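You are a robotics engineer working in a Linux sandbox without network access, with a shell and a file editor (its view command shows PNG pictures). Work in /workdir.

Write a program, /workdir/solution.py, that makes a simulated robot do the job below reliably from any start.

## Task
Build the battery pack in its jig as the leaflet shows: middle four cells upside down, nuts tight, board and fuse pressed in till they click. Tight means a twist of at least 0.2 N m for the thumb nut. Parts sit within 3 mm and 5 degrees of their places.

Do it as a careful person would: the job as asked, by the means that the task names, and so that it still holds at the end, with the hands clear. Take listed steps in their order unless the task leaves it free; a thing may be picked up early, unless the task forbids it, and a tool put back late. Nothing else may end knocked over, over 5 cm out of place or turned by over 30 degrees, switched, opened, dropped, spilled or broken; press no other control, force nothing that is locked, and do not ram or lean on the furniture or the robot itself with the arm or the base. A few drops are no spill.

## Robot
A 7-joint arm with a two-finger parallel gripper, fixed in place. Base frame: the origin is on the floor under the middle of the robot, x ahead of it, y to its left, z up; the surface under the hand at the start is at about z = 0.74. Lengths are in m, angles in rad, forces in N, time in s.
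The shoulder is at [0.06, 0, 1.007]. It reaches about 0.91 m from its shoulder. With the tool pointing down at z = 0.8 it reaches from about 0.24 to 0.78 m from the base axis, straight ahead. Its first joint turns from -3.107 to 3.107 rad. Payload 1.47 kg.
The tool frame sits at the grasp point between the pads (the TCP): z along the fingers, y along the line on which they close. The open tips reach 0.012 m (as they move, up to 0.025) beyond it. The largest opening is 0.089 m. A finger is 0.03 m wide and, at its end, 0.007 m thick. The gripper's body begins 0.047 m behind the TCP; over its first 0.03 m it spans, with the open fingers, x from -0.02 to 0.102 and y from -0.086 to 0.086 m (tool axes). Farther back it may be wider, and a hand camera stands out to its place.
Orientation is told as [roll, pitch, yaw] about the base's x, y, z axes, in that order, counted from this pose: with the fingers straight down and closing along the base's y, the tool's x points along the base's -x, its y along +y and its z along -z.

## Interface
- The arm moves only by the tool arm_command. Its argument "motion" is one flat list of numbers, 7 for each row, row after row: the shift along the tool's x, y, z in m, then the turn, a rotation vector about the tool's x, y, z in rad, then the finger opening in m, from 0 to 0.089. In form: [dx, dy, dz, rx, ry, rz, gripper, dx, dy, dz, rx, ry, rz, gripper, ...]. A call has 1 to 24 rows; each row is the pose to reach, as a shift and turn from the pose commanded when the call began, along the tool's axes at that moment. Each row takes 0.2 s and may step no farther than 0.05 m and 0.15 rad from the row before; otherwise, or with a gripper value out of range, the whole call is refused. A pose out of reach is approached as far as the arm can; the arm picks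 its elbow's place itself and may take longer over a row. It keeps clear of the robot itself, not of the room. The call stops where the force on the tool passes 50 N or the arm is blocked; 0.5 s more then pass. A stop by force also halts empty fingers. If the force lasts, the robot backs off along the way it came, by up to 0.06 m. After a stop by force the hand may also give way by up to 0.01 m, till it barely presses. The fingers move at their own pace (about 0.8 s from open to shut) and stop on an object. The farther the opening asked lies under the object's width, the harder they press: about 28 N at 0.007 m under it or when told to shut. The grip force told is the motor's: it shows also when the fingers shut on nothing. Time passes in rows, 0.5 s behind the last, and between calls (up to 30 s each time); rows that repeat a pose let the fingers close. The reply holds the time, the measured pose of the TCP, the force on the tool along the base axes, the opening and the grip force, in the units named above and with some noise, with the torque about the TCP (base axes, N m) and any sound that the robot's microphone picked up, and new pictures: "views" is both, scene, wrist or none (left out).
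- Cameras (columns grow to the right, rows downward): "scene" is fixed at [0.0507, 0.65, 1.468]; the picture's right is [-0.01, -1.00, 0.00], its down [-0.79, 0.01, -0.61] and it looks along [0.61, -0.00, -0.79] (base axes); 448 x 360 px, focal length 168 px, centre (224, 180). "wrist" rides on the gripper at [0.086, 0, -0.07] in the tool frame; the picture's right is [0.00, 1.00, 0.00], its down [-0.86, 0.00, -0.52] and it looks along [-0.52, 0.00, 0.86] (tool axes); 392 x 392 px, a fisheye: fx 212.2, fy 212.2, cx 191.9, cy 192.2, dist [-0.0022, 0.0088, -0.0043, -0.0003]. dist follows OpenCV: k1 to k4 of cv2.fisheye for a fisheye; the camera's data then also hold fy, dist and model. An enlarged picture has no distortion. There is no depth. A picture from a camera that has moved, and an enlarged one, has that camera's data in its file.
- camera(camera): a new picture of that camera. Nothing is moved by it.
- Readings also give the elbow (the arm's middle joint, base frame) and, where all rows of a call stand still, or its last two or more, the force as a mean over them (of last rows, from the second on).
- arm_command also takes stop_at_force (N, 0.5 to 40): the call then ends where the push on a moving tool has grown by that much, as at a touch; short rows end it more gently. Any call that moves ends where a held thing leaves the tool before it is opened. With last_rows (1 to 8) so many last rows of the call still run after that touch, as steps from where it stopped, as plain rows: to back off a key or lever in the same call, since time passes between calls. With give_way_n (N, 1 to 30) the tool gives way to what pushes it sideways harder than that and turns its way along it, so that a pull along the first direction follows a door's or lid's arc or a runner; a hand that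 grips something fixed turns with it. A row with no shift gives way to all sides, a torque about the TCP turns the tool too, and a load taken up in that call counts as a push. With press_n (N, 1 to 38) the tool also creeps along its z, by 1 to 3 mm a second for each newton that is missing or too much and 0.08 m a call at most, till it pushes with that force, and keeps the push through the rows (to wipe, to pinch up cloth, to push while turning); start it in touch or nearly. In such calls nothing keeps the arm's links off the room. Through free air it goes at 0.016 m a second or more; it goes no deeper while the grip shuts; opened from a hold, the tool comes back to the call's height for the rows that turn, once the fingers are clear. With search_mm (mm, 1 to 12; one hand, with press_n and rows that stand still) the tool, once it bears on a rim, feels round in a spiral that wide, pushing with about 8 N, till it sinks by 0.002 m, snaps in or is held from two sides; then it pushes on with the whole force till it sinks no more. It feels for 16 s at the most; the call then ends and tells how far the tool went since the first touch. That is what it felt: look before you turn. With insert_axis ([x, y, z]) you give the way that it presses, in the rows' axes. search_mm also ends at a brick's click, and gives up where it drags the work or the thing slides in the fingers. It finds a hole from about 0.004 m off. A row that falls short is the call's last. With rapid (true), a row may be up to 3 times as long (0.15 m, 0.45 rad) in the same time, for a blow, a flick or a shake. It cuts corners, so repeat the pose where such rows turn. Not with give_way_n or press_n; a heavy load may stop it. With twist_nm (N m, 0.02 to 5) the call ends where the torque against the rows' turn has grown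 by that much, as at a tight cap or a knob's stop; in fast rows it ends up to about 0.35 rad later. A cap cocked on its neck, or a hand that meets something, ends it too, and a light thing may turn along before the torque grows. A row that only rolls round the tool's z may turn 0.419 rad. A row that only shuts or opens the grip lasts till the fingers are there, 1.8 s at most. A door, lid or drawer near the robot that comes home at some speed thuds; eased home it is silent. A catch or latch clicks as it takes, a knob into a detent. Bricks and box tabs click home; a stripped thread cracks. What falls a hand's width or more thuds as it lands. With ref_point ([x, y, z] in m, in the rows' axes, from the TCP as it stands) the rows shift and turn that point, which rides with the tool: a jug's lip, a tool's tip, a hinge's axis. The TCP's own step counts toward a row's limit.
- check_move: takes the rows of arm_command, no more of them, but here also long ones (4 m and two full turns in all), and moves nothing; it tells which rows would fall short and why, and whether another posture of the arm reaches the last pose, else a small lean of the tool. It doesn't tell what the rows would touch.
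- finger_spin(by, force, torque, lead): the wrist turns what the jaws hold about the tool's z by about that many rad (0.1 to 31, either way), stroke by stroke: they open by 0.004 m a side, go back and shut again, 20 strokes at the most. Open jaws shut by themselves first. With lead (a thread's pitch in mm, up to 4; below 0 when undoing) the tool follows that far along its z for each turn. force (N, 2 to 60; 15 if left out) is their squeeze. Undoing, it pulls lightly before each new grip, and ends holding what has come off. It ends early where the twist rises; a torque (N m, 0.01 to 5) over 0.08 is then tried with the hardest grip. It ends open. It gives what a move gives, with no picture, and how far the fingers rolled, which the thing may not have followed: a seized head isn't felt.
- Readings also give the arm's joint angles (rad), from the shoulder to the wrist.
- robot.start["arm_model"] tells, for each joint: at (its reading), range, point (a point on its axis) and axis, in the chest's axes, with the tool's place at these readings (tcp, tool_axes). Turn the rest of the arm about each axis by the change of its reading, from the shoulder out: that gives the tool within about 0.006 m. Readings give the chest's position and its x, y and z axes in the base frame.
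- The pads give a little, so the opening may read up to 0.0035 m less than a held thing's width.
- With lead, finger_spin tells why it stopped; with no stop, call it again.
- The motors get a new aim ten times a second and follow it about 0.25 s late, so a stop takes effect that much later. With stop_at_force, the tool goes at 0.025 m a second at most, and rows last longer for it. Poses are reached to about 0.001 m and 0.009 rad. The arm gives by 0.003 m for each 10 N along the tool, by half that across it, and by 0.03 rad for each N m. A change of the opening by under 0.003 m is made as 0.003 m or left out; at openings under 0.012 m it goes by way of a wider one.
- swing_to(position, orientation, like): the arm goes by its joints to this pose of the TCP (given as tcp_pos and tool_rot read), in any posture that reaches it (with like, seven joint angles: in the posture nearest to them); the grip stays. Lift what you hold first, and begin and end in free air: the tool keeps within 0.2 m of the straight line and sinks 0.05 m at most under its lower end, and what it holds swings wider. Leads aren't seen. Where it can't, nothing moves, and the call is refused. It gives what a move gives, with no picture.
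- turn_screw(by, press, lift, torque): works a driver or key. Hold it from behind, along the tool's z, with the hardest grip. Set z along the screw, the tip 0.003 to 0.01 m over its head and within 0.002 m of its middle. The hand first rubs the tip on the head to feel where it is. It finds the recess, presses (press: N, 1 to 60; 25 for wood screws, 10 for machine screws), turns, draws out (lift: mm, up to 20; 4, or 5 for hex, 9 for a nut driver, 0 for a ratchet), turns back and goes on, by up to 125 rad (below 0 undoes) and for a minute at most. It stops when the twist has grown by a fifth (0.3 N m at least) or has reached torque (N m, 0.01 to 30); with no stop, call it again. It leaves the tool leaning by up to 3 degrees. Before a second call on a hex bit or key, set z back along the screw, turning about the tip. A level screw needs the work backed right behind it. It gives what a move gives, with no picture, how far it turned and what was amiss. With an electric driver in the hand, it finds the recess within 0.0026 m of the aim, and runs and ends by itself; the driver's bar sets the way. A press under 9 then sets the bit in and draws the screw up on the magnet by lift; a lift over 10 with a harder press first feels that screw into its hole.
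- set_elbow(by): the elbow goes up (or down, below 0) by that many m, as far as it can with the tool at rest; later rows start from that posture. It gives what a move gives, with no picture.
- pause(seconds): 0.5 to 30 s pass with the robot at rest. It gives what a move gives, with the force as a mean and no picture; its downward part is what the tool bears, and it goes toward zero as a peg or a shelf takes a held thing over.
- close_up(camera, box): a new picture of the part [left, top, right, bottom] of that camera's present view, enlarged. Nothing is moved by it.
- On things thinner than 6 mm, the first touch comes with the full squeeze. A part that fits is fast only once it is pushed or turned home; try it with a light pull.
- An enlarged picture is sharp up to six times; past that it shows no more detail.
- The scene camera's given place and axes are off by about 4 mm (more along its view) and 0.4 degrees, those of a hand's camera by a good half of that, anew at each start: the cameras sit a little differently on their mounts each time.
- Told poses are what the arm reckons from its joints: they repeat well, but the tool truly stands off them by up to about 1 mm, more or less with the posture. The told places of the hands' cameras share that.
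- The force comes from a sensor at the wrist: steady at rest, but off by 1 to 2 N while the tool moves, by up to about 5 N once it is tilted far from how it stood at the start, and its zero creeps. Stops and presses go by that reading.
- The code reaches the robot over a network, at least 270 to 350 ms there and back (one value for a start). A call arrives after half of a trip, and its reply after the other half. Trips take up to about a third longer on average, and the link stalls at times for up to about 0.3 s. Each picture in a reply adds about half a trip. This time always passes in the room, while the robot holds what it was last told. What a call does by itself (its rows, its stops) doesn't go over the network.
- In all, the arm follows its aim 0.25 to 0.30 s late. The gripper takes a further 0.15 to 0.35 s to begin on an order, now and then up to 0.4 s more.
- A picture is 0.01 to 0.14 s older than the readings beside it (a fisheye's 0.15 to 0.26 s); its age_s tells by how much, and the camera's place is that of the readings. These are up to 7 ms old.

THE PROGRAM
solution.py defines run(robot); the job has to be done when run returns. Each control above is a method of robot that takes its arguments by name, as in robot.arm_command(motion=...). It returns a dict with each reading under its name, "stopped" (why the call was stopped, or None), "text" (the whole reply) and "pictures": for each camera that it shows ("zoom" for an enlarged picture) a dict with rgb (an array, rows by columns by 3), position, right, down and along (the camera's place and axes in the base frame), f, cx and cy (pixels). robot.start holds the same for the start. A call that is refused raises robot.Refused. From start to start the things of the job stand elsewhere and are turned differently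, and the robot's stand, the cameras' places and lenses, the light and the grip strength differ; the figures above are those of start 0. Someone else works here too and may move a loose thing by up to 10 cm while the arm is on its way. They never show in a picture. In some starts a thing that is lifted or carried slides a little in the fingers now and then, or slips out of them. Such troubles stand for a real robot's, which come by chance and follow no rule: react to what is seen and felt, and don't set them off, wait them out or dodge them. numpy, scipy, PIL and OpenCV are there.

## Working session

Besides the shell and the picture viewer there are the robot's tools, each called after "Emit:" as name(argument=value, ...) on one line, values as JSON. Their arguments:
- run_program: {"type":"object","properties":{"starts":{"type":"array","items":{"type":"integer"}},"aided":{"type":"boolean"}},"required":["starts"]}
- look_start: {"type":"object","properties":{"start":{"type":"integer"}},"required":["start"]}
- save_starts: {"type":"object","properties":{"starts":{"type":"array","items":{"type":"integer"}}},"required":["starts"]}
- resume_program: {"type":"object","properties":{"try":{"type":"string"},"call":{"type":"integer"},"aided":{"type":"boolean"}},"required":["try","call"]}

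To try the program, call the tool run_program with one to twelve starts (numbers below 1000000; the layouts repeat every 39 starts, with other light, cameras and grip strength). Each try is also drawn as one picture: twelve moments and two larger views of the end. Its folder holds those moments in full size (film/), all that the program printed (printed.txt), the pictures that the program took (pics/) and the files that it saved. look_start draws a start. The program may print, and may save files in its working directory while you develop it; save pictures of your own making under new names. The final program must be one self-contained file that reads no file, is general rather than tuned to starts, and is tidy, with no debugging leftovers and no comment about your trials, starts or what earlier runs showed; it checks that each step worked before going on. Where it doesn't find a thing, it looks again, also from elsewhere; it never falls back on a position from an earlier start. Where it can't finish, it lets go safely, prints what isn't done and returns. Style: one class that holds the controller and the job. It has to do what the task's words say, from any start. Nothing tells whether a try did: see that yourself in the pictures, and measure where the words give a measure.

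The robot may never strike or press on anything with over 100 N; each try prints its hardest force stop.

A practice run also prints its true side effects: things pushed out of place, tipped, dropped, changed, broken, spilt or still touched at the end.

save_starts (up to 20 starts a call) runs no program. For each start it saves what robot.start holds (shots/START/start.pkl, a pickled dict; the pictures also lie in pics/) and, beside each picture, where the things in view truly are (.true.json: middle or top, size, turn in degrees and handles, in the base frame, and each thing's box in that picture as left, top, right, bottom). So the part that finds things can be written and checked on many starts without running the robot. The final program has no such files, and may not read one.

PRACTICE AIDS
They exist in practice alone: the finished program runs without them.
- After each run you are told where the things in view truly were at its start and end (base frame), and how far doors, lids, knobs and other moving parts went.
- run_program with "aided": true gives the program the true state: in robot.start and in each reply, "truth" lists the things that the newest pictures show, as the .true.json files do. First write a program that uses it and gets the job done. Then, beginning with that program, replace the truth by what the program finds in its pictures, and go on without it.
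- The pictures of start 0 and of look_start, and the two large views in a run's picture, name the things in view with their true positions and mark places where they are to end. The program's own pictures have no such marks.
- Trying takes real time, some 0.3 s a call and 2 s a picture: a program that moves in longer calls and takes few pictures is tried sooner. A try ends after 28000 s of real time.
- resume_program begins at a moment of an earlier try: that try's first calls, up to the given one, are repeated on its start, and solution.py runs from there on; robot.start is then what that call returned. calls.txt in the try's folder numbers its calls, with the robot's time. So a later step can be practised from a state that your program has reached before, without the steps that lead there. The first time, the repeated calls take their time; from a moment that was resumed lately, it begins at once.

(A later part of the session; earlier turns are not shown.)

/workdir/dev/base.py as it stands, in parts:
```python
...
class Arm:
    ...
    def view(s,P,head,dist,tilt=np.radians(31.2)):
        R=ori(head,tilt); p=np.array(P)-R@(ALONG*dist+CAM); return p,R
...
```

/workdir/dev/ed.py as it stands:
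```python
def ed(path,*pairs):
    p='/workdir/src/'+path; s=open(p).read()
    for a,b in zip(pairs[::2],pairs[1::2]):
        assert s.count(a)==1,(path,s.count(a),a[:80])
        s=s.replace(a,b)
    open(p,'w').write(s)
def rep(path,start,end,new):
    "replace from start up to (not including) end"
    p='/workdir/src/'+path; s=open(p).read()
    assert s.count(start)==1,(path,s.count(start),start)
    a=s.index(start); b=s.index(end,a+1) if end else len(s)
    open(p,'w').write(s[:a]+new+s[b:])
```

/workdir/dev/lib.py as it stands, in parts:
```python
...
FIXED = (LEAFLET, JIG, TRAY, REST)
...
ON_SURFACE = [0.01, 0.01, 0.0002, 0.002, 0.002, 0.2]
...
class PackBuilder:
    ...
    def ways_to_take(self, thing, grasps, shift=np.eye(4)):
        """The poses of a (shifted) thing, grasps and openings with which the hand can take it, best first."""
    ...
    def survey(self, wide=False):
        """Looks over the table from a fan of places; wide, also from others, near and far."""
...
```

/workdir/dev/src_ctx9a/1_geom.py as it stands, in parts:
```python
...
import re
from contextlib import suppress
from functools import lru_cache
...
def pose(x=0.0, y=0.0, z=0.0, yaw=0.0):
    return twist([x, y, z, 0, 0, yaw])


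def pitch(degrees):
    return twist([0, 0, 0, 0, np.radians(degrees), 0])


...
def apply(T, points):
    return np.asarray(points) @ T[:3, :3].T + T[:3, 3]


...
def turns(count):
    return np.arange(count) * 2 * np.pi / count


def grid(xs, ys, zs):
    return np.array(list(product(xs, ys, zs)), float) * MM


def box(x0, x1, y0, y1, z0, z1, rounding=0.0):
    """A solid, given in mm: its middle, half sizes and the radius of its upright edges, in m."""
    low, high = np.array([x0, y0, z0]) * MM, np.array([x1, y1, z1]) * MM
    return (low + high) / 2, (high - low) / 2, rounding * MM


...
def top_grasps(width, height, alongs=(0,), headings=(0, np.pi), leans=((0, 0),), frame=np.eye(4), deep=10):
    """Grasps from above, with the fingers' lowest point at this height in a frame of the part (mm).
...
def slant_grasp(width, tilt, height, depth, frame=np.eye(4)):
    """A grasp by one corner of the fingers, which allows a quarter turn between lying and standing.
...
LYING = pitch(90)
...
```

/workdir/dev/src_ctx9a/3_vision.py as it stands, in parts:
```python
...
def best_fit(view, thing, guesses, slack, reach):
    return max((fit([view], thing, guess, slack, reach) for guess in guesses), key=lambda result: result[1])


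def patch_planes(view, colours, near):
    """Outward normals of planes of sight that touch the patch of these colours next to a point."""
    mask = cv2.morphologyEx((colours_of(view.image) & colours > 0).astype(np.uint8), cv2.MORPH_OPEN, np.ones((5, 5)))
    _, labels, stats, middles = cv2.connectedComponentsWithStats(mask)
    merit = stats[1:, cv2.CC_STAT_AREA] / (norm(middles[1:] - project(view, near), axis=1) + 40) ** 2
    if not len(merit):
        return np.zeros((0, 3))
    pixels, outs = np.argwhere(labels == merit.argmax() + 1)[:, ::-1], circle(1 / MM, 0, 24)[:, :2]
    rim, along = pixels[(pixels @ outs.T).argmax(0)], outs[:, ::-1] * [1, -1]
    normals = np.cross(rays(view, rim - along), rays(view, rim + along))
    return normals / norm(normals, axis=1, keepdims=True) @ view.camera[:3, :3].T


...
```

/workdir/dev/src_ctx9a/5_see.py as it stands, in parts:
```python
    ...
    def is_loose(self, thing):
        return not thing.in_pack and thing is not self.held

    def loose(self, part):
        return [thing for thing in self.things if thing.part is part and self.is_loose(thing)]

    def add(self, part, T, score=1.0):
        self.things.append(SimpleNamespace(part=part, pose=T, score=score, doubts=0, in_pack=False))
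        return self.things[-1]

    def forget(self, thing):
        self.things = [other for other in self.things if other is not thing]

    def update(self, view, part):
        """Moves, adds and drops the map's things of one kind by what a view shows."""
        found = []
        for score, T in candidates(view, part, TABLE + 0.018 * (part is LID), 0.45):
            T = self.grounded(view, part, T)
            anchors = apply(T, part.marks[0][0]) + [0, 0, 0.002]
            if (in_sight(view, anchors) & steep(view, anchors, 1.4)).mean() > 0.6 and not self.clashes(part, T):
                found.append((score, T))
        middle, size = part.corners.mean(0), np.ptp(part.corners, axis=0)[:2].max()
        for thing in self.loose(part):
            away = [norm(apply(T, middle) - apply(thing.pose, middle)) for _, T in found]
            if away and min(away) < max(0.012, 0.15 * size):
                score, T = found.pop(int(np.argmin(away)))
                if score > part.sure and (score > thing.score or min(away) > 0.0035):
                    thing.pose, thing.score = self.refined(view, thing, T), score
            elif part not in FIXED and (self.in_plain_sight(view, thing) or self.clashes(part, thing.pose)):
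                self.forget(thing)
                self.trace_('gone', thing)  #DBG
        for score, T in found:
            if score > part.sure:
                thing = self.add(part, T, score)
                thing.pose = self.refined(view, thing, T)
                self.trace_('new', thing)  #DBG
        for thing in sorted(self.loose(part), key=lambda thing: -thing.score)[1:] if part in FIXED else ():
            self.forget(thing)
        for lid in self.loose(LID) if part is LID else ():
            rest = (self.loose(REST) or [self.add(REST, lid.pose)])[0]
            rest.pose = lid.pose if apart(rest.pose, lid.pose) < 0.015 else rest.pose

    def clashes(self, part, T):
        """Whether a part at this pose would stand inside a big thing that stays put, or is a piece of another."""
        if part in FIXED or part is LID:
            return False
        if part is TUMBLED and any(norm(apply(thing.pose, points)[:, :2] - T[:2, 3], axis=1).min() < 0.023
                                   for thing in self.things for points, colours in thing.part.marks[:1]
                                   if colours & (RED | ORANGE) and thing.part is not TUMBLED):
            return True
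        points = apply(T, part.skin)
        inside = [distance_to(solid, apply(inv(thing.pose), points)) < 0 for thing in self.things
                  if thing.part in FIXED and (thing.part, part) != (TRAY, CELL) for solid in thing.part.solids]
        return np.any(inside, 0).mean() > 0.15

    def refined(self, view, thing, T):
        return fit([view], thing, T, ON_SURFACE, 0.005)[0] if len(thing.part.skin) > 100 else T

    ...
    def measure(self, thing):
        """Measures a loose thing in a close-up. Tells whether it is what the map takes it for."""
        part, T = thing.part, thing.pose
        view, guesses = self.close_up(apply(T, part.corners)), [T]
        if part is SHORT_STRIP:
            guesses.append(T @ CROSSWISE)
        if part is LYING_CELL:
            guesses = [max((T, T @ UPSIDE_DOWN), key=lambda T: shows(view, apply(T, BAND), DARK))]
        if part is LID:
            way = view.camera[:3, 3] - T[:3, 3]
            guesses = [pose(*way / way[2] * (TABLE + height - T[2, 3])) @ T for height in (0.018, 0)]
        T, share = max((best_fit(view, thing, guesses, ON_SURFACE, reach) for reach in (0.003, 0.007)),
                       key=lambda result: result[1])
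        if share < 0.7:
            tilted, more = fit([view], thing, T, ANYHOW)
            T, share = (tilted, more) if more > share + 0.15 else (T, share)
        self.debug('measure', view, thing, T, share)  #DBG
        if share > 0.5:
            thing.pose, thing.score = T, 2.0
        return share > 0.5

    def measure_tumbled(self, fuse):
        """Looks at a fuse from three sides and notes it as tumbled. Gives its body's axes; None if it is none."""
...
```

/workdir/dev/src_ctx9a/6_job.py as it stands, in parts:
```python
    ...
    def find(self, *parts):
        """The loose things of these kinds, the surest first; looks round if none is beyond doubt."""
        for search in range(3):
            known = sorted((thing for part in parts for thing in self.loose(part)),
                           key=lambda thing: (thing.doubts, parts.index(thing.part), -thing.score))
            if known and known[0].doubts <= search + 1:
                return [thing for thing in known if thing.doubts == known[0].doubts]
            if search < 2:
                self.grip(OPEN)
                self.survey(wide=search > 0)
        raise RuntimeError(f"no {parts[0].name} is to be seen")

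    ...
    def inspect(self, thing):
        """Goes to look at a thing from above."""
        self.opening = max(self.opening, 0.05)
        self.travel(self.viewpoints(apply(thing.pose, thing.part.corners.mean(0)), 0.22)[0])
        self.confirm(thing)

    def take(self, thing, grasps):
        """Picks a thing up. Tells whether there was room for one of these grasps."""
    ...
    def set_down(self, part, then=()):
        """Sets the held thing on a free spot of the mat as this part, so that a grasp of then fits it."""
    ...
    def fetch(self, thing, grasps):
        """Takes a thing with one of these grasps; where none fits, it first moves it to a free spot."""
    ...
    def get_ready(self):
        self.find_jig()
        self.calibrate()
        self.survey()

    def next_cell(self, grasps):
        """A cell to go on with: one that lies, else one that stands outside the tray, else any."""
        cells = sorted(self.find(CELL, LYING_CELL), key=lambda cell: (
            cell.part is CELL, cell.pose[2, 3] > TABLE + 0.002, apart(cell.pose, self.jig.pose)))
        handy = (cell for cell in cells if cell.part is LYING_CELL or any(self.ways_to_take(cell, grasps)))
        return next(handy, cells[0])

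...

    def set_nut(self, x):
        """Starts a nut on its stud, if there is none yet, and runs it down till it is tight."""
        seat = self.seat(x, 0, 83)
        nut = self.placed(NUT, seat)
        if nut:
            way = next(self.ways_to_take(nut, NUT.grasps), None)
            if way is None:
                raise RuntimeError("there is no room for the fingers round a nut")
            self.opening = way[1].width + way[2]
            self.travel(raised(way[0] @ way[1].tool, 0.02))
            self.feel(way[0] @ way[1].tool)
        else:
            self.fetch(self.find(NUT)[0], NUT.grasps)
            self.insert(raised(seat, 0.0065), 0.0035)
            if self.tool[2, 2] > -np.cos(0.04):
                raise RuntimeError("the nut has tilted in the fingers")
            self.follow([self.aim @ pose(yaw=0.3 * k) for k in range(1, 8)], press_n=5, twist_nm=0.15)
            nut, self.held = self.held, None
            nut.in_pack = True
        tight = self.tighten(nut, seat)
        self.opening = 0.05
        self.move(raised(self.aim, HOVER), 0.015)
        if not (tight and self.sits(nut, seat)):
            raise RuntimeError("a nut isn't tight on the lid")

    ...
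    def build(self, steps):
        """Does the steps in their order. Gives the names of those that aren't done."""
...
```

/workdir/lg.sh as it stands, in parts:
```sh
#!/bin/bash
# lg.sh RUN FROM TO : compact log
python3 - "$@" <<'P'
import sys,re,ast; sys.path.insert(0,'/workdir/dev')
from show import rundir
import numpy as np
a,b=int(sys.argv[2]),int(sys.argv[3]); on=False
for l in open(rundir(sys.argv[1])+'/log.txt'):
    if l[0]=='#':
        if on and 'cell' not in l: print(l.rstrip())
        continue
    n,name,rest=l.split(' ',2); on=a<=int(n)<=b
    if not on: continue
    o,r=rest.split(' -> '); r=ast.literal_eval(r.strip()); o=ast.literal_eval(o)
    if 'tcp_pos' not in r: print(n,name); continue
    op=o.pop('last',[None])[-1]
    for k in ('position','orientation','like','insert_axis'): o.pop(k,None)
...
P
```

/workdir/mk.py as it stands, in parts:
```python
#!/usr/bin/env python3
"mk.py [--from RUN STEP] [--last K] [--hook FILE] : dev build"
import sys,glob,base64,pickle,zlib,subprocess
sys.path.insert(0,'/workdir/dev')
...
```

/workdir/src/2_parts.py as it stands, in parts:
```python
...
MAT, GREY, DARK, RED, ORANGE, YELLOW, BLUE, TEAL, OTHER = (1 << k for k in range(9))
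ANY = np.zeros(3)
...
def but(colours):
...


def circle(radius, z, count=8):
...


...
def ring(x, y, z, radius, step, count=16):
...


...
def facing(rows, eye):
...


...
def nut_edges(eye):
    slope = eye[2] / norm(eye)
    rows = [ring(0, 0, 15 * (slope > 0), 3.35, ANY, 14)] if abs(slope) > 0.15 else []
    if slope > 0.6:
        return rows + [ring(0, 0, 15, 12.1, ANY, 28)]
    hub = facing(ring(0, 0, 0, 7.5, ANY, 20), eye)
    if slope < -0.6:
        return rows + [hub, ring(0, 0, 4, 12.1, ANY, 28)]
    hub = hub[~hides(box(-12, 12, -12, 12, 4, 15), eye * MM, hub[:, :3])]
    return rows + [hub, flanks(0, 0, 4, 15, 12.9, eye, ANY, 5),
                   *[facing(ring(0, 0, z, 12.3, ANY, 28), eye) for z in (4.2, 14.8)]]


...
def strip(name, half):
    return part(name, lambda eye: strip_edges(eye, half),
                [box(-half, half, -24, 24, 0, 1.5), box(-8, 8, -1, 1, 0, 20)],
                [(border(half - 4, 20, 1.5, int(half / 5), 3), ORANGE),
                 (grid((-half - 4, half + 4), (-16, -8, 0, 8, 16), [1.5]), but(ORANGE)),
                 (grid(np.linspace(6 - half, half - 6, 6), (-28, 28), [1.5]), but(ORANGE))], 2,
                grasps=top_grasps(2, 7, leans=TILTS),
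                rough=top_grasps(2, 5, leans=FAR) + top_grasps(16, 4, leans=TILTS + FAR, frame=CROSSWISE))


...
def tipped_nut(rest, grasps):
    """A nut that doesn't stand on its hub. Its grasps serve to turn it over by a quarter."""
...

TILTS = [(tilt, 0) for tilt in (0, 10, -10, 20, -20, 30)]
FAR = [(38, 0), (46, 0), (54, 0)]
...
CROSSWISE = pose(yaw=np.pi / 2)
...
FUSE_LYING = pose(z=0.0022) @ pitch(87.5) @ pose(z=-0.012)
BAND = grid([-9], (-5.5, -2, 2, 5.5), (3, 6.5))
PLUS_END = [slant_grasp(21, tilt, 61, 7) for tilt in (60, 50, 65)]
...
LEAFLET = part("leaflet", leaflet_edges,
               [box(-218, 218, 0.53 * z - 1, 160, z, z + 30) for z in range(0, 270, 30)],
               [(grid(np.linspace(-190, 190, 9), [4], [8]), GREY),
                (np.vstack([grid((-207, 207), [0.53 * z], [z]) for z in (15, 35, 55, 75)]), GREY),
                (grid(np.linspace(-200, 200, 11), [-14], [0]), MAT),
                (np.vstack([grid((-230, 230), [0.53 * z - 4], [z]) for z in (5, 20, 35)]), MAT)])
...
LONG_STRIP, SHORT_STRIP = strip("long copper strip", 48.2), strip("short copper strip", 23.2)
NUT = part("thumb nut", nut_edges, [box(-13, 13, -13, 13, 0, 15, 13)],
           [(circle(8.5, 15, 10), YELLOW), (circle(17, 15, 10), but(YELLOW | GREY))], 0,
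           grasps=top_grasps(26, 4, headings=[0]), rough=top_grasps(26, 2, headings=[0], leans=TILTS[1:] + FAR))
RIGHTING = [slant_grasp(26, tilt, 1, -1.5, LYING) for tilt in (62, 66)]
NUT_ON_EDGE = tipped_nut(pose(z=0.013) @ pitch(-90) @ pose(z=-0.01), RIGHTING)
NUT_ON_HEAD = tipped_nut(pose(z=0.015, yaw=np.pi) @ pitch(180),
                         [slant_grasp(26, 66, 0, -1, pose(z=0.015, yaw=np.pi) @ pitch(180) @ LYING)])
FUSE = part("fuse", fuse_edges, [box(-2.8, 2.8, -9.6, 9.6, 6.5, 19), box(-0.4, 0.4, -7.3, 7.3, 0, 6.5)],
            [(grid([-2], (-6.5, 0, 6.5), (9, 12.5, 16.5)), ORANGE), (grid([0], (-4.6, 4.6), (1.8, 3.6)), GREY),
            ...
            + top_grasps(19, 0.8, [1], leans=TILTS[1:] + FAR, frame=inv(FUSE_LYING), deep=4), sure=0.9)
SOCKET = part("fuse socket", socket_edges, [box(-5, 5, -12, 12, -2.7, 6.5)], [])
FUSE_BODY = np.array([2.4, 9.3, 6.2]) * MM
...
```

```bash
cd /workdir/dev; grep FALSE ../pics/t24.txt | grep -v 28.46 | sort -k4 -r | head -8; cat > e.py <<'E'
from ed import *
ed('2_parts.py','''           [(circle(8.5, 15, 10), YELLOW), (circle(17, 15, 10), but(YELLOW | GREY))], 0,
           grasps=top_grasps(26, 4, headings=[0]), rough=top_grasps(26, 2, headings=[0], leans=TILTS[1:] + FAR))
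RIGHTING = [slant_grasp(26, tilt, 1, -1.5, LYING) for tilt in (62, 66)]
NUT_ON_EDGE = tipped_nut(pose(z=0.013) @ pitch(-90) @ pose(z=-0.01), RIGHTING)
NUT_ON_HEAD = tipped_nut(pose(z=0.015, yaw=np.pi) @ pitch(180),
                         [slant_grasp(26, 66, 0, -1, pose(z=0.015, yaw=np.pi) @ pitch(180) @ LYING)])
''','''           [(np.vstack([circle(8.5, 15, 10), circle(4, 15)]), YELLOW), (circle(17, 15, 12), but(YELLOW))], 0,
           grasps=top_grasps(26, 4, headings=[0]), rough=top_grasps(26, 2, headings=[0], leans=TILTS[1:] + FAR),
           sure=0.85)
NUT_ON_EDGE = tipped_nut(ON_EDGE, [slant_grasp(26, tilt, 1, -1.5, LYING) for tilt in (62, 66)])
NUT_ON_HEAD = tipped_nut(ON_HEAD, [slant_grasp(26, 66, 0, -1, ON_HEAD @ LYING)])
''',
'''BAND = grid(''','''ON_EDGE = pose(z=0.013) @ pitch(-90) @ pose(z=-0.0095)
ON_HEAD = pose(z=0.015, yaw=np.pi) @ pitch(180)
BAND = grid(''',
'''                   *[facing(ring(0, 0, z, 12.3, ANY, 28), eye) for z in (4.2, 14.8)]]''',
'''                   *[facing(ring(0, 0, z, 12.3, ANY, 28), eye) for z in (4.1, 14.9)]]''',
'''                rough=top_grasps(2, 5, leans=FAR) + top_grasps(16, 4, leans=TILTS + FAR, frame=CROSSWISE))''',
'''                rough=top_grasps(2, 5, leans=FAR) + top_grasps(16, 4, leans=TILTS + FAR, frame=CROSSWISE)
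                + top_grasps(16, 4, leans=product((0, 15, -15, 30), (8, -8, 15, -15)), frame=CROSSWISE))''',
'''SOCKET = part(''','''PACK = part("finished pack", None, [box(-112, 112, -28, 28, 0, 98)], [])
SOCKET = part(''')
ed('5_see.py','''if thing.part is part and self.is_loose(thing)]''','''if thing.part.name == part.name and self.is_loose(thing)]''',
'''                    thing.pose, thing.score = self.refined(view, thing, T), score
''','''                    thing.part, thing.score = part, score
                    thing.pose = self.refined(view, thing, T)
''',
'''        """Whether a part at this pose would stand inside a big thing that stays put, or is a piece of another."""
        if part in FIXED''','''        """Whether a part at this pose would stand inside a big thing that stays put, or is a piece of another.

        A leaflet that turns its back on the robot is the table's edge.
        """
        if part is LEAFLET:
            return apply(inv(T), self.arm.points[0])[1] > 0
        if part in FIXED''',
'''        T, share = max((best_fit(view, thing, guesses, ON_SURFACE, reach) for reach in (0.003, 0.007)),
''','''        if part.name == NUT.name:
            guesses = nut_guesses(view, T)
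        T, share = max((best_fit(view, thing, guesses, ON_SURFACE, reach) for reach in (0.003, 0.007)),
''',
'''            thing.pose, thing.score = T, 2.0
        return''','''            thing.pose, thing.score = T, 2.0
            if part.name == NUT.name:
                thing.part = min((NUT, NUT_ON_EDGE, NUT_ON_HEAD), key=lambda way: abs(way.rest[2, 2] - T[2, 2]))
        return''')
ed('3_vision.py','''def patch_planes(''','''def nut_guesses(view, T):
    """Poses on its hub, head and edge at which a nut would show about where it does at the pose T."""
    seen, floor = apply(T, [0, 0, 0.0095]), apply(T, NUT.corners)[:, 2].min()
    way, guesses = view.camera[:3, 3] - seen, []
    for rest, yaws in ((NUT.rest, [0]), (ON_HEAD, [0]), (ON_EDGE, turns(12))):
        place = seen + way / way[2] * (floor + apply(rest, [0, 0, 0.0095])[2] - seen[2])
        guesses += [pose(*(place + shift)[:2], floor, yaw) @ rest
                    for yaw, shift in product(yaws, [np.zeros(3), *circle(4.5, 0, 6 if len(yaws) == 1 else 3)])]
    return guesses


def patch_planes(''')
ed('6_job.py','''            known = sorted((thing for part in parts for thing in self.loose(part)),
                           key=lambda thing: (thing.doubts, parts.index(thing.part), -thing.score))
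''','''            known = [thing for part in parts for thing in sorted(self.loose(part), key=lambda thing: -thing.score)]
            known.sort(key=lambda thing: thing.doubts)
''',
'''            self.fetch(self.find(NUT)[0], NUT.grasps)
''','''            self.fetch(self.upright_nut(), NUT.grasps)
''',
'''    def set_nut(self, x):''','''    def upright_nut(self):
        """A nut that stands on its hub; one that doesn't is turned over, by a quarter at a time."""
        nut = self.find(NUT)[0]
        for _ in range(5):
            self.inspect(nut)
            if nut.part is NUT:
                return nut
            turned = NUT if nut.part is NUT_ON_EDGE else NUT_ON_EDGE
            self.fetch(nut, nut.part.grasps)
            self.set_down(turned, turned.grasps)
        raise RuntimeError("a nut doesn't come to stand on its hub")

    def set_nut(self, x):''',
'''    def next_cell(self, grasps):''','''    def clear_round_jig(self):
        """Moves the strips away from the jig where the pack, once it has grown, would be in the hand's way."""
        for part in (LONG_STRIP, SHORT_STRIP):
            for thing in self.loose(part)[:1]:
                with self.pack_foreseen():
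                    cramped = not any(self.ways_to_take(thing, part.grasps))
                if cramped and any(self.ways_to_take(thing, part.grasps + part.rough)):
                    self.take(thing, part.grasps + part.rough)
                if self.held:
                    with self.pack_foreseen():
                        self.set_down(part, part.grasps)

    @contextmanager
    def pack_foreseen(self):
        pack = self.add(PACK, self.jig.pose)
        try:
            yield
        finally:
            self.forget(pack)

    def next_cell(self, grasps):''')
ed('1_geom.py','from contextlib import suppress','from contextlib import contextmanager, suppress')
E
python3 e.py; cd ..; ./build.sh lib
```

```text
FALSE 27.18 22 0.78 [0.488 0.206 0.763] []
FALSE 27.13 20 0.71 [0.479 0.448 0.74 ] ['short copper strip']
FALSE 27.13 20 0.67 [0.51  0.478 0.74 ] ['short copper strip']
2005 solution.py
```

```bash
cd /workdir/dev; cat > e.py <<'E'
from ed import *
rep('6_job.py','    def clear_round_jig(self):','    @contextmanager','''    def clear_round_jig(self):
        """Moves a strip away from the jig where the pack, once it has grown, would be in the hand's way."""
        for thing in self.loose(LONG_STRIP) + self.loose(SHORT_STRIP):
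            with self.pack_foreseen():
                cramped = not any(self.ways_to_take(thing, thing.part.grasps))
            if cramped and not thing.doubts and self.take(thing, thing.part.grasps + thing.part.rough):
                with self.pack_foreseen():
                    self.set_down(thing.part, thing.part.grasps)

''')
ed('6_job.py','''        self.survey()

    def clear''','''        self.survey()
        self.build([("making room", self.clear_round_jig)])

    def clear''')
E
python3 e.py; cd ..; ./mk.py --from 28.42 18 --last 18
```

```text
resume 028_start42 call 479
ok 2078
```

Emit:
resume_program(try="028_start42", call=479, aided=true)

```text
start 42: the program ran to its end; ended at 1418 s after 187 calls; force stops 0; side effects: none; picture: runs/029_start42/film.png
truly, at the start (base frame, m): round cell middle [0.16, 0.615, 0.779], turned -133.0 degrees; round cell middle [0.179, 0.577, 0.779], turned -86.0 degrees; round cell middle [0.199, 0.54, 0.779], turned -39.0 degrees; round cell middle [0.218, 0.502, 0.779], turned -132.0 degrees; round cell middle [0.198, 0.634, 0.779], turned -85.0 degrees; round cell middle [0.217, 0.596, 0.779], turned -38.0 degrees; round cell middle [0.236, 0.559, 0.779], turned -131.0 degrees; round cell middle [0.255, 0.522, 0.779], turned -84.0 degrees; round cell middle [0.235, 0.653, 0.779], turned -37.0 degrees; round cell middle [0.254, 0.616, 0.779], turned -130.0 degrees; round cell middle [0.273, 0.578, 0.779], turned -83.0 degrees; round cell middle [0.362, 0.525, 0.775], turned 51.0 degrees; upper cell holder middle [0.577, 0.045, 0.747], turned -58.0 degrees; long copper strip middle [0.317, 0.363, 0.75], turned -52.0 degrees; short copper strip middle [0.638, 0.287, 0.75],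 turned -106.0 degrees; clamp lid middle [0.618, 0.171, 0.76], turned -53.0 degrees
truly, at the end (base frame, m): round cell middle [0.415, 0.417, 0.789], turned -25.0 degrees; round cell middle [0.485, 0.346, 0.789], turned -33.0 degrees; upper cell holder middle [0.467, 0.382, 0.819], turned -45.0 degrees; long copper strip middle [0.45, 0.4, 0.834], turned 134.0 degrees; clamp lid middle [0.467, 0.382, 0.829], turned -45.0 degrees; thumb nut middle [0.4, 0.45, 0.839], turned 45.0 degrees; thumb nut middle [0.38, 0.28, 0.747], turned -29.0 degrees; fused circuit board middle [0.739, 0.213, 0.749], turned 116.0 degrees; lower cell holder middle [0.467, 0.382, 0.794], turned -45.0 degrees; lid rest middle [0.636, 0.147, 0.749], turned -53.0 degrees; twelve-well cell stand middle [0.226, 0.578, 0.751], turned -63.0 degrees; leaflet middle [0.714, 0.51, 0.873], turned -44.0 degrees
[504] second nut: there is no free spot for the thumb nut
[530] second nut: there is no free spot for the thumb nut
[555] second nut: there is no free spot for the thumb nut
[580] second nut: there is no free spot for the thumb nut
[605] second nut: there is no free spot for the thumb nut
[630] second nut: there is no free spot for the thumb nut
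[655] second nut: there is no free spot for the thumb nut
[666] == end call 666 t 1417.3 cpu 124
```

```bash
cd /workdir; ./lg.sh 29 488 530 | cut -c1-150; cat runs/029_start42/fits.txt | cut -c1-170 | head -12
```

```text
488 camera
# new tumbled fuse 1.00 [0.231 0.272 0.749] 60
489 swing  op None [0.1221, 0.5161, 1.0199] [0, 20, -97] F [0.5, -0.4, 0.3] gap 0.0883  
490 camera
491 swing  op None [0.2395, 0.2831, 0.8911] [0, 15, -97] F [0.6, -0.1, 0.2] gap 0.0883  
492 arm_c rows=1  op 0.089 [0.2389, 0.2821, 0.8683] [0, 15, -97] F [0.4, -0.3, 0.3] gap 0.0883  
493 camera
494 close_up
495 arm_c rows=1  op 0.089 [0.2393, 0.2831, 0.8911] [0, 15, -97] F [0.5, -0.2, 0.1] gap 0.0883  
496 swing  op None [0.2557, 0.2703, 0.8939] [0, 66, -33] F [-0.1, -1.1, 0.7] gap 0.0883  
497 arm_c rows=3  op 0.089 [0.256, 0.2703, 0.8248] [0, 66, -33] F [-0.3, -1.2, 0.9] gap 0.0883  
498 camera
499 close_up
500 arm_c rows=5  op 0.039 [0.2555, 0.2695, 0.7947] [0, 66, -37] F [-0.1, -1.1, 1.1] gap 0.0389  
501 arm_c stop_at=6 rows=11  op 0.039 [0.2553, 0.2696, 0.765] [0, 66, -37] F [-0.2, -1.2, 1.2] gap 0.0389  
502 arm_c rows=1  op 0.014 [0.2551, 0.2695, 0.765] [0, 66, -37] F [-0.3, -1.4, 1.0] gap 0.026  
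503 arm_c rows=4  op 0.014 [0.2552, 0.2693, 0.7896] [0, 66, -37] F [-0.3, -1.2, 0.6] gap 0.026  
504 arm_c rows=4  op 0.014 [0.2552, 0.2695, 0.9003] [0, 66, -37] F [0.0, -1.3, 0.3] gap 0.026  
505 close_up
506 swing  op None [0.3943, 0.2729, 0.8998] [1, 66, -29] F [-0.3, -1.3, 0.6] gap 0.026  
507 arm_c rows=3  op 0.014 [0.3943, 0.2727, 0.8251] [0, 66, -30] F [-0.3, -1.1, 0.6] gap 0.026  
508 camera
509 close_up
510 arm_c rows=1  op 0.014 [0.3938, 0.2726, 0.7954] [0, 66, -30] F [-0.1, -1.0, 0.7] gap 0.026  
511 arm_c stop_at=3 rows=17  op 0.014 [0.3935, 0.2733, 0.7653] [0, 66, -30] F [-0.1, -1.2, 1.4] gap 0.026 STOP 17: changed by as much  
512 arm_c rows=1  op 0.036 [0.3935, 0.2733, 0.7653] [0, 66, -30] F [-0.2, -0.9, 1.0] gap 0.036  
513 arm_c rows=2  op 0.036 [0.3933, 0.2732, 0.7853] [0, 66, -30] F [-0.2, -1.0, 1.2] gap 0.036  
514 arm_c rows=4  op 0.036 [0.3945, 0.2722, 0.8983] [0, 66, -30] F [-0.3, -1.1, 1.2] gap 0.036  
515 arm_c rows=1  op 0.089 [0.3944, 0.2723, 0.8982] [0, 66, -30] F [-0.2, -1.2, 1.3] gap 0.0888  
516 camera
# gone tumbled fuse 1.00 [0.231 0.272 0.749] 60
517 swing  op None [0.3833, 0.2786, 0.8902] [0, 15, -30] F [0.3, -0.5, 0.3] gap 0.0888  
518 arm_c rows=1  op 0.089 [0.3829, 0.2784, 0.8683] [0, 15, -30] F [0.4, -0.6, -0.1] gap 0.0888  
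519 camera
520 close_up
521 arm_c rows=1  op 0.089 [0.3836, 0.2787, 0.8903] [0, 15, -30] F [0.3, -0.5, 0.5] gap 0.0888  
522 swing  op None [0.393, 0.2708, 0.8932] [0, 66, -38] F [0.2, -1.2, 1.0] gap 0.0888  
523 arm_c rows=3  op 0.089 [0.3932, 0.2706, 0.8253] [0, 66, -38] F [-0.3, -1.3, 1.2] gap 0.0888  
524 camera
525 close_up
526 arm_c rows=5  op 0.039 [0.3931, 0.271, 0.7949] [0, 66, -37] F [-0.2, -1.1, 1.2] gap 0.0389  
527 arm_c stop_at=6 rows=11  op 0.039 [0.3934, 0.2708, 0.7647] [0, 66, -37] F [0.0, -1.1, 1.0] gap 0.0389  
528 arm_c rows=1  op 0.014 [0.3934, 0.2707, 0.7648] [0, 66, -37] F [-0.1, -1.3, 1.4] gap 0.026  
529 arm_c rows=4  op 0.014 [0.3932, 0.2708, 0.7903] [0, 66, -37] F [0.0, -1.3, 0.4] gap 0.026  
530 arm_c rows=4  op 0.014 [0.393, 0.271, 0.9002] [0, 66, -37] F [-0.1, -1.4, 0.3] gap 0.026  
  [494] measure thumb nut share 0.93 change [ 0.5 -1.8 15. ] [179.9  -5.5  -0. ] at [0.2421 0.2787 0.7475]
  [499] measure thumb nut share 1.00 change [ 0.1  0.2 -0. ] [-0.  -0.  -3.5] at [0.2422 0.2789 0.7475]
  [505] hold thumb nut share 1.00 change [ 0.  -0.4  0.3] [ 0. -0.  0.] at [0.2426 0.279  0.8824]
  [509] hold thumb nut share 0.98 change [-0.5 -0.  -0.3] [-0. -0. -0.] at [0.3802 0.2806 0.8074]
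  [520] measure thumb nut share 1.00 change [ 0.1  0.7 -0. ] [ 0.  -0.  37.6] at [0.3801 0.2807 0.7475]
  [525] measure thumb nut share 1.00 change [-0.2  0.4 -0. ] [ -0.   -0.  -14.4] at [0.3798 0.2811 0.7475]
  [531] hold thumb nut share 1.00 change [-0.2 -0.3  0.1] [ 0. -0.  0.] at [0.3802 0.2813 0.8824]
  [534] hold thumb nut share 1.00 change [-0.2 -0.   0.1] [ 0. -0.  0.] at [0.3804 0.2802 0.8076]
  [545] measure thumb nut share 0.98 change [ 0.5 -0.2 -0. ] [ 0.  -0.  33.2] at [0.3805 0.2798 0.7475]
  [550] measure thumb nut share 1.00 change [-0.2  0.3 -0. ] [ -0.    0.  -10.3] at [0.3803 0.2801 0.7475]
  [556] hold thumb nut share 0.98 change [-0.2 -0.3  0.1] [ 0. -0.  0.] at [0.3803 0.2803 0.8827]
  [559] hold thumb nut share 1.00 change [-0.1 -0.1  0.2] [-0. -0. -0.] at [0.3803 0.2801 0.8074]
```

```bash
cd /workdir/dev; cat > e.py <<'E'
from ed import *
ed('2_parts.py','[slant_grasp(26, tilt, 1, -1.5, LYING) for tilt in (62, 66)]','[slant_grasp(26, 66, 0.5, -1.5, LYING), slant_grasp(26, 62, 2.5, -1.5, LYING)]')
E
python3 e.py; cd ..; ./mk.py --from 28.42 18 --last 19 --tries 3
```

```text
resume 028_start42 call 479
ok 2078
```

Emit:
resume_program(try="028_start42", call=479, aided=true)

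```text
start 42: the program ran to its end; ended at 1384 s after 88 calls; force stops 0; side effects: none; picture: runs/030_start42/film.png
truly, at the start (base frame, m): round cell middle [0.16, 0.615, 0.779], turned -133.0 degrees; round cell middle [0.179, 0.577, 0.779], turned -86.0 degrees; round cell middle [0.199, 0.54, 0.779], turned -39.0 degrees; round cell middle [0.218, 0.502, 0.779], turned -132.0 degrees; round cell middle [0.198, 0.634, 0.779], turned -85.0 degrees; round cell middle [0.217, 0.596, 0.779], turned -38.0 degrees; round cell middle [0.236, 0.559, 0.779], turned -131.0 degrees; round cell middle [0.255, 0.522, 0.779], turned -84.0 degrees; round cell middle [0.235, 0.653, 0.779], turned -37.0 degrees; round cell middle [0.254, 0.616, 0.779], turned -130.0 degrees; round cell middle [0.273, 0.578, 0.779], turned -83.0 degrees; round cell middle [0.362, 0.525, 0.775], turned 51.0 degrees; upper cell holder middle [0.577, 0.045, 0.747], turned -58.0 degrees; long copper strip middle [0.317, 0.363, 0.75], turned -52.0 degrees; short copper strip middle [0.638, 0.287, 0.75], turned -106.0 degrees; clamp lid middle [0.618, 0.171, 0.76], turned -53.0 degrees
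truly, at the end (base frame, m): round cell middle [0.503, 0.364, 0.789], turned 34.0 degrees; round cell middle [0.52, 0.346, 0.789], turned -94.0 degrees; round cell middle [0.468, 0.4, 0.789], turned 148.0 degrees; round cell middle [0.485, 0.381, 0.789], turned 41.0 degrees; round cell middle [0.45, 0.416, 0.789], turned -78.0 degrees; round cell middle [0.432, 0.434, 0.789], turned -107.0 degrees; upper cell holder middle [0.467, 0.382, 0.819], turned -45.0 degrees; long copper strip middle [0.449, 0.4, 0.834], turned 134.0 degrees; short copper strip middle [0.502, 0.346, 0.834], turned 135.0 degrees; clamp lid middle [0.467, 0.382, 0.829], turned -45.0 degrees; thumb nut middle [0.399, 0.45, 0.839], turned 44.0 degrees; thumb nut middle [0.535, 0.314, 0.839], turned -166.0 degrees; fused circuit board middle [0.739, 0.213, 0.749], turned 116.0 degrees; lower cell holder middle [0.467, 0.382, 0.794], turned -45.0 degrees; twelve-well cell stand middle [0.226, 0.578, 0.751], turned -63.0 degrees; leaflet middle [0.714, 0.51, 0.873], turned -44.0 degrees
[567] == end call 567 t 1383.3 cpu 20
```

```bash
cd /workdir; cat runs/030_start42/fits.txt | cut -c1-170 | head -22; ./mk.py --from 28.47 18 --last 19 --tries 3
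```

```text
  [494] measure thumb nut share 0.93 change [ 0.7 -1.9 15. ] [-179.9    5.9    0. ] at [0.2423 0.2789 0.7475] | vs thumb nut [ 0.3 -0.1  0.5] tilt 180
  [499] measure thumb nut share 1.00 change [-0.2  0.2 -0. ] [-0.  -0.  10.2] at [0.2421 0.2791 0.7475] | vs thumb nut [0.1 0.1 0.5] tilt 180
  [508] hold thumb nut share 0.88 change [ 0.1 -0.3  0.2] [0. 0. 0.] at [0.3786 0.2799 0.8127] | vs thumb nut [ 0.6 -0.1 -0.3] tilt 90
  [517] measure thumb nut share 0.95 change [-6.9  5.7 13. ] [110.4 -29.6 110.4] at [0.3799 0.2848 0.753 ] | vs thumb nut [-0.1  0.8  0. ] tilt 90
  [522] measure thumb nut share 0.95 change [-0.3 -0.4 -0. ] [ 0.  0. -0.] at [0.3796 0.2845 0.753 ] | vs thumb nut [-0.4  0.5 -0. ] tilt 90
  [531] hold thumb nut share 1.00 change [ 0.1 -0.3  0.5] [ 0. -0.  0.] at [0.3807 0.2784 0.8078] | vs thumb nut [-0.3 -0.6 -0.2] tilt 0
  [540] measure thumb nut share 1.00 change [-0.2 -1.3 -0. ] [   0.    -0.  -143.7] at [0.3798 0.2787 0.7475] | vs thumb nut [-0.2 -0.3  0.5] tilt 0
  [543] measure thumb nut share 0.93 change [-0.1  0.4 -0. ] [-0.   0.  -0.8] at [0.3796 0.2792 0.7475] | vs thumb nut [-0.4  0.2  0.5] tilt 0
  [551] hold thumb nut share 0.90 change [-0.  -0.3  0.2] [-0.   0.1  0. ] at [0.5343 0.3129 0.8573] | vs thumb nut [-0.7 -0.1  0.3] tilt 0
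  [561] sits thumb nut share 0.93 change [ 0.5 -0.4 -0.1] [ 0.  0. -0.] at [0.535  0.3134 0.8389] | vs thumb nut [-0.  -0.6 -0.1] tilt 0
  [567] sits thumb nut share 0.86 change [-0.1 -0.5 -0. ] [ 0. -0. -0.] at [0.3989 0.4494 0.839 ] | vs thumb nut [-0.1 -0.6 -0. ] tilt 0
resume 028_start47 call 465
ok 2078
```

Emit:
resume_program(try="028_start47", call=465, aided=true)

```text
start 47: the program ran to its end; ended at 1624 s after 114 calls; force stops 0; side effects: none; picture: runs/031_start47/film.png
truly, at the start (base frame, m): round cell middle [0.147, 0.641, 0.779], turned -137.0 degrees; round cell middle [0.163, 0.602, 0.779], turned -90.0 degrees; round cell middle [0.18, 0.563, 0.779], turned -43.0 degrees; round cell middle [0.196, 0.524, 0.779], turned -136.0 degrees; round cell middle [0.186, 0.657, 0.779], turned -89.0 degrees; round cell middle [0.202, 0.618, 0.779], turned -42.0 degrees; round cell middle [0.218, 0.579, 0.779], turned -135.0 degrees; round cell middle [0.235, 0.54, 0.779], turned -88.0 degrees; round cell middle [0.225, 0.673, 0.779], turned -41.0 degrees; round cell middle [0.241, 0.634, 0.779], turned -134.0 degrees; round cell middle [0.257, 0.595, 0.779], turned -87.0 degrees; round cell middle [0.273, 0.557, 0.779], turned -40.0 degrees; upper cell holder middle [0.428, 0.116, 0.747], turned -45.0 degrees; long copper strip middle [0.055, 0.664, 0.75], turned -124.0 degrees; short copper strip middle [0.423, 0.463, 0.75], turned -122.0 degrees; clamp lid middle [0.573, 0.12, 0.76], turned -49.0 degrees
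truly, at the end (base frame, m): round cell middle [0.36, 0.435, 0.789], turned -70.0 degrees; upper cell holder middle [0.395, 0.383, 0.819], turned -45.0 degrees; clamp lid middle [0.396, 0.382, 0.829], turned -45.0 degrees; thumb nut middle [0.328, 0.45, 0.839], turned 141.0 degrees; fused circuit board middle [0.704, 0.126, 0.749], turned 159.0 degrees; lower cell holder middle [0.396, 0.382, 0.794], turned -45.0 degrees; twelve-well cell stand middle [0.21, 0.599, 0.751], turned -67.0 degrees; leaflet middle [0.609, 0.559, 0.873], turned -56.0 degrees
[468] second nut: the thumb nut isn't where it was
[551] tightening the first nut again: a nut isn't tight on the lid
[579] == end call 579 t 1623.4 cpu 21
```

```bash
cd /workdir; cat runs/031_start47/fits.txt | cut -c1-170 | head -22; ./lg.sh 31 465 472 | cut -c1-160;  ./lg.sh 31 520 579 | cut -c1-200
```

```text
  [474] measure thumb nut share 0.98 change [ 0.5 -0.3 15. ] [-179.7   10.4    0. ] at [0.1418 0.4496 0.7475]
  [479] measure thumb nut share 1.00 change [-0.3 -0.2 -0. ] [-0.  -0.  -1.1] at [0.1415 0.4494 0.7475]
  [488] hold thumb nut share 0.78 change [0.1 0.1 0.2] [ 0. -0.  0.] at [0.4011 0.1994 0.8131]
  [497] measure thumb nut share 0.90 change [ 9.4 -4.  13. ] [-23.8 -87.7 -23.8] at [0.4027 0.1998 0.753 ]
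  [502] measure thumb nut share 0.88 change [-0.2  0.1 -0. ] [-0.  -0.   0.4] at [0.4025 0.1999 0.753 ]
  [511] hold thumb nut share 1.00 change [-0.   0.1  0.1] [-0. -0. -0.] at [0.3996 0.1999 0.8073]
  [520] measure thumb nut share 1.00 change [ 0.4 -0.2 -0. ] [ 0.  0. 37.] at [0.4004 0.1998 0.7475]
  [523] measure thumb nut share 0.95 change [ 0.4  0.  -0. ] [ 0.   0.  -3.5] at [0.4009 0.1998 0.7475]
  [531] hold thumb nut share 0.86 change [0.2 0.  0.2] [-0.  0. -0.] at [0.464  0.3156 0.8567]
  [546] sits thumb nut share 0.93 change [-0.7 -0.2 -1. ] [ 0. -0. -0.] at [0.4635 0.3152 0.8392]
  [557] measure thumb nut share 1.00 change [ 0.3 -0.5 -0. ] [-0.   0.  -7.2] at [0.2143 0.38   0.7475]
  [560] measure thumb nut share 0.93 change [ 0.1  0.2 -0. ] [ 0.  -0.   1.9] at [0.2144 0.3802 0.7475]
  [568] hold thumb nut share 0.90 change [-0.1  0.1 -0. ] [0. 0. 0.] at [0.3272 0.4504 0.8571]
  [579] sits thumb nut share 0.95 change [-0.4  0.8 -0.2] [ 0. -0.  0.] at [0.3272 0.4512 0.8391]
466 swing  op None [0.1888, 0.4191, 0.9004] [0, 15, -54] F [0.0, -0.6, -1.1] gap 0.0501  
467 arm_c rows=2  op 0.05 [0.1889, 0.4193, 0.8682] [0, 15, -54] F [-0.1, -0.9, -0.9] gap 0.0501  
468 camera
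# gone thumb nut 1.00 [0.186 0.422 0.74 ] -0
# new thumb nut 1.00 [0.141 0.45  0.74 ] -0
# new thumb nut 1.00 [0.214 0.381 0.74 ] -0
469 arm_c rows=2  op 0.05 [0.1887, 0.4193, 0.9005] [0, 15, -54] F [-0.5, -0.8, -0.8] gap 0.0501  
470 arm_c rows=1  op 0.089 [0.1889, 0.4191, 0.9003] [0, 15, -54] F [0.0, -1.1, -0.6] gap 0.0888  
471 camera
472 arm_c rows=3  op 0.089 [0.1431, 0.4469, 0.8679] [0, 15, -54] F [0.3, -0.8, -1.1] gap 0.0888  
520 close_up
521 arm_c rows=3  op 0.05 [0.4005, 0.2004, 0.8291] [0, 0, -23] F [0.3, -0.6, -0.6] gap 0.0495  
522 camera
523 close_up
524 arm_c rows=5  op 0.039 [0.4013, 0.1995, 0.7987] [0, 0, -26] F [0.0, -1.0, -0.8] gap 0.0387  
525 arm_c stop_at=6 rows=10  op 0.039 [0.4009, 0.1995, 0.7685] [0, 0, -26] F [0.1, -1.1, -0.8] gap 0.0387  
526 arm_c rows=1  op 0.014 [0.4008, 0.1995, 0.7686] [0, 0, -26] F [0.0, -1.3, -0.8] gap 0.0252  
527 arm_c rows=4  op 0.014 [0.4009, 0.1998, 0.7939] [0, 0, -26] F [0.2, -0.7, -1.7] gap 0.0252  
528 arm_c rows=4  op 0.014 [0.4015, 0.2003, 0.9041] [0, 0, -26] F [0.4, -0.9, -1.2] gap 0.0252  
529 swing  op None [0.4644, 0.3157, 0.9039] [0, 0, -134] F [0.0, -1.1, -1.4] gap 0.0252  
530 arm_c rows=1  op 0.014 [0.4645, 0.3152, 0.8779] [0, 0, -134] F [0.2, -0.6, -1.6] gap 0.0252  
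531 close_up
532 arm_c rows=6  op 0.014 [0.4642, 0.3156, 0.8764] [0, 0, -135] F [0.4, -0.9, -1.1] gap 0.0252  
533 arm_c rows=6  op 0.014 [0.4635, 0.3149, 0.8767] [0, 0, -135] F [0.2, -0.8, -0.9] gap 0.0252  
534 arm_c rows=6  op 0.014 [0.4643, 0.315, 0.8766] [0, 0, -135] F [0.2, -1.1, -1.5] gap 0.0252  
535 arm_c stop_at=5 rows=7  op 0.014 [0.4641, 0.3145, 0.8686] [0, 0, -135] F [-1.0, -1.6, 1.0] gap 0.0252  
536 arm_c press_n=5 twist_n=0.15 rows=7  op 0.014 [0.4641, 0.3153, 0.8653] [0, 0, 105] F [-1.9, -2.7, 4.4] gap 0.0252  
537 finge by=31 lead=1.0 torque=0.35  op None [0.4641, 0.3157, 0.863] [-1, -1, 55] F [0.1, -1.4, -1.2] gap 0.0384  
538 arm_c rows=6  op 0.0384 [0.4642, 0.3161, 0.8631] [0, 0, 55] F [0.1, -0.8, -0.8] gap 0.0384  
539 arm_c rows=6  op 0.0384 [0.4637, 0.3149, 0.8632] [0, 0, 55] F [0.2, -1.1, -1.4] gap 0.0384  
540 arm_c rows=6  op 0.0384 [0.4637, 0.3154, 0.8638] [0, 0, 55] F [0.3, -1.1, -1.2] gap 0.0384  
541 arm_c rows=6  op 0.0384 [0.4642, 0.3153, 0.8634] [0, 0, 55] F [0.0, -0.5, -1.1] gap 0.0384  
542 finge by=31 lead=1.0 torque=0.35  op None [0.4646, 0.3151, 0.8615] [1, 0, 54] F [-0.2, -0.8, -1.4] gap 0.0384  
543 arm_c rows=6  op 0.0384 [0.4642, 0.3149, 0.8611] [0, 0, 54] F [-0.4, -0.7, -1.5] gap 0.0384  
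544 finge by=31 lead=1.0 torque=0.35  op None [0.4638, 0.3157, 0.8616] [0, 0, -112] F [-0.1, -1.0, -0.9] gap 0.0387 the twist at the wrist rose to the torque asked for 
545 arm_c rows=4  op 0.05 [0.4637, 0.3161, 0.9216] [1, 0, -112] F [-0.4, -1.0, -1.2] gap 0.0495  
546 close_up
547 swing  op None [0.3283, 0.4505, 0.898] [0, 0, -120] F [-0.3, -1.0, -1.0] gap 0.0495  
548 arm_c rows=1  op 0.039 [0.3281, 0.4515, 0.8803] [0, 0, -120] F [0.0, -1.3, -1.3] gap 0.0387  
549 arm_c stop_at=6 rows=7  op 0.039 [0.328, 0.451, 0.8606] [0, 0, -120] F [-0.2, -0.8, -1.1] gap 0.0387  
550 finge by=31 lead=1.0 torque=0.35  op None [0.3277, 0.4506, 0.8599] [0, -1, 64] F [-0.3, -1.3, -1.2] gap 0.0129  
551 arm_c rows=4  op 0.05 [0.3274, 0.4504, 0.9204] [0, -1, 64] F [0.2, -1.3, -1.3] gap 0.0501  
552 arm_c rows=1  op 0.089 [0.3273, 0.4504, 0.92] [0, -1, 64] F [0.1, -1.1, -1.1] gap 0.0888  
553 camera
554 swing  op None [0.2173, 0.3819, 0.8904] [0, 15, 34] F [0.4, -1.2, -1.3] gap 0.0888  
555 arm_c rows=1  op 0.089 [0.2172, 0.3823, 0.8683] [0, 15, 34] F [-0.3, -1.2, -0.8] gap 0.0888  
556 camera
557 close_up
558 arm_c rows=3  op 0.089 [0.2143, 0.3805, 0.8286] [0, 0, 38] F [0.0, -1.0, -0.9] gap 0.0888  
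559 camera
560 close_up
561 arm_c rows=5  op 0.039 [0.2144, 0.3803, 0.7987] [0, 0, 40] F [0.2, -1.3, -1.0] gap 0.0384  
562 arm_c stop_at=6 rows=11  op 0.039 [0.2146, 0.3801, 0.7688] [0, 0, 40] F [-0.2, -1.0, -1.3] gap 0.0384  
563 arm_c rows=1  op 0.014 [0.2146, 0.3802, 0.7689] [0, 0, 40] F [0.0, -1.1, -1.0] gap 0.0255  
564 arm_c rows=4  op 0.014 [0.2147, 0.3799, 0.7943] [0, 0, 40] F [0.0, -1.4, -1.7] gap 0.0255  
565 arm_c rows=4  op 0.014 [0.2145, 0.3797, 0.9039] [0, 0, 40] F [-0.1, -1.4, -1.4] gap 0.0255  
566 swing  op None [0.3276, 0.4501, 0.9034] [0, 0, -120] F [-0.4, -1.6, -1.9] gap 0.0252  
567 arm_c rows=1  op 0.014 [0.3279, 0.4506, 0.8785] [0, 0, -120] F [0.1, -1.7, -1.8] gap 0.0252  
568 close_up
569 arm_c rows=6  op 0.014 [0.3278, 0.4503, 0.8768] [0, 0, -120] F [0.0, -1.2, -1.2] gap 0.0252  
570 arm_c stop_at=5 rows=7  op 0.014 [0.3273, 0.4498, 0.8664] [0, 0, -120] F [-0.9, -1.3, -2.9] gap 0.0252  
571 arm_c press_n=5 twist_n=0.15 rows=7  op 0.014 [0.3279, 0.451, 0.8659] [0, 0, 120] F [-2.7, -5.1, 5.1] gap 0.0252  
572 finge by=31 lead=1.0 torque=0.35  op None [0.3272, 0.4512, 0.8634] [0, 0, 80] F [0.0, -1.2, -1.1] gap 0.0384  
573 arm_c rows=6  op 0.0384 [0.3284, 0.4511, 0.8626] [0, 0, 80] F [0.2, -1.1, -1.3] gap 0.0384  
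574 finge by=31 lead=1.0 torque=0.35  op None [0.3273, 0.4509, 0.8603] [0, -1, 80] F [-0.1, -0.7, -1.2] gap 0.0384  
575 arm_c rows=6  op 0.0384 [0.328, 0.4518, 0.8606] [0, 0, 79] F [0.0, -0.9, -1.5] gap 0.0384  
576 arm_c rows=6  op 0.0384 [0.328, 0.4506, 0.8602] [0, 0, 80] F [0.0, -1.1, -1.4] gap 0.0384  
577 finge by=31 lead=1.0 torque=0.35  op None [0.3271, 0.4516, 0.8597] [0, 0, -86] F [0.0, -1.0, -1.5] gap 0.0384 the twist at the wrist rose to the torque asked for 
578 arm_c rows=4  op 0.05 [0.3267, 0.4519, 0.9203] [0, 0, -86] F [-0.1, -1.1, -1.5] gap 0.0495  
579 close_up
```

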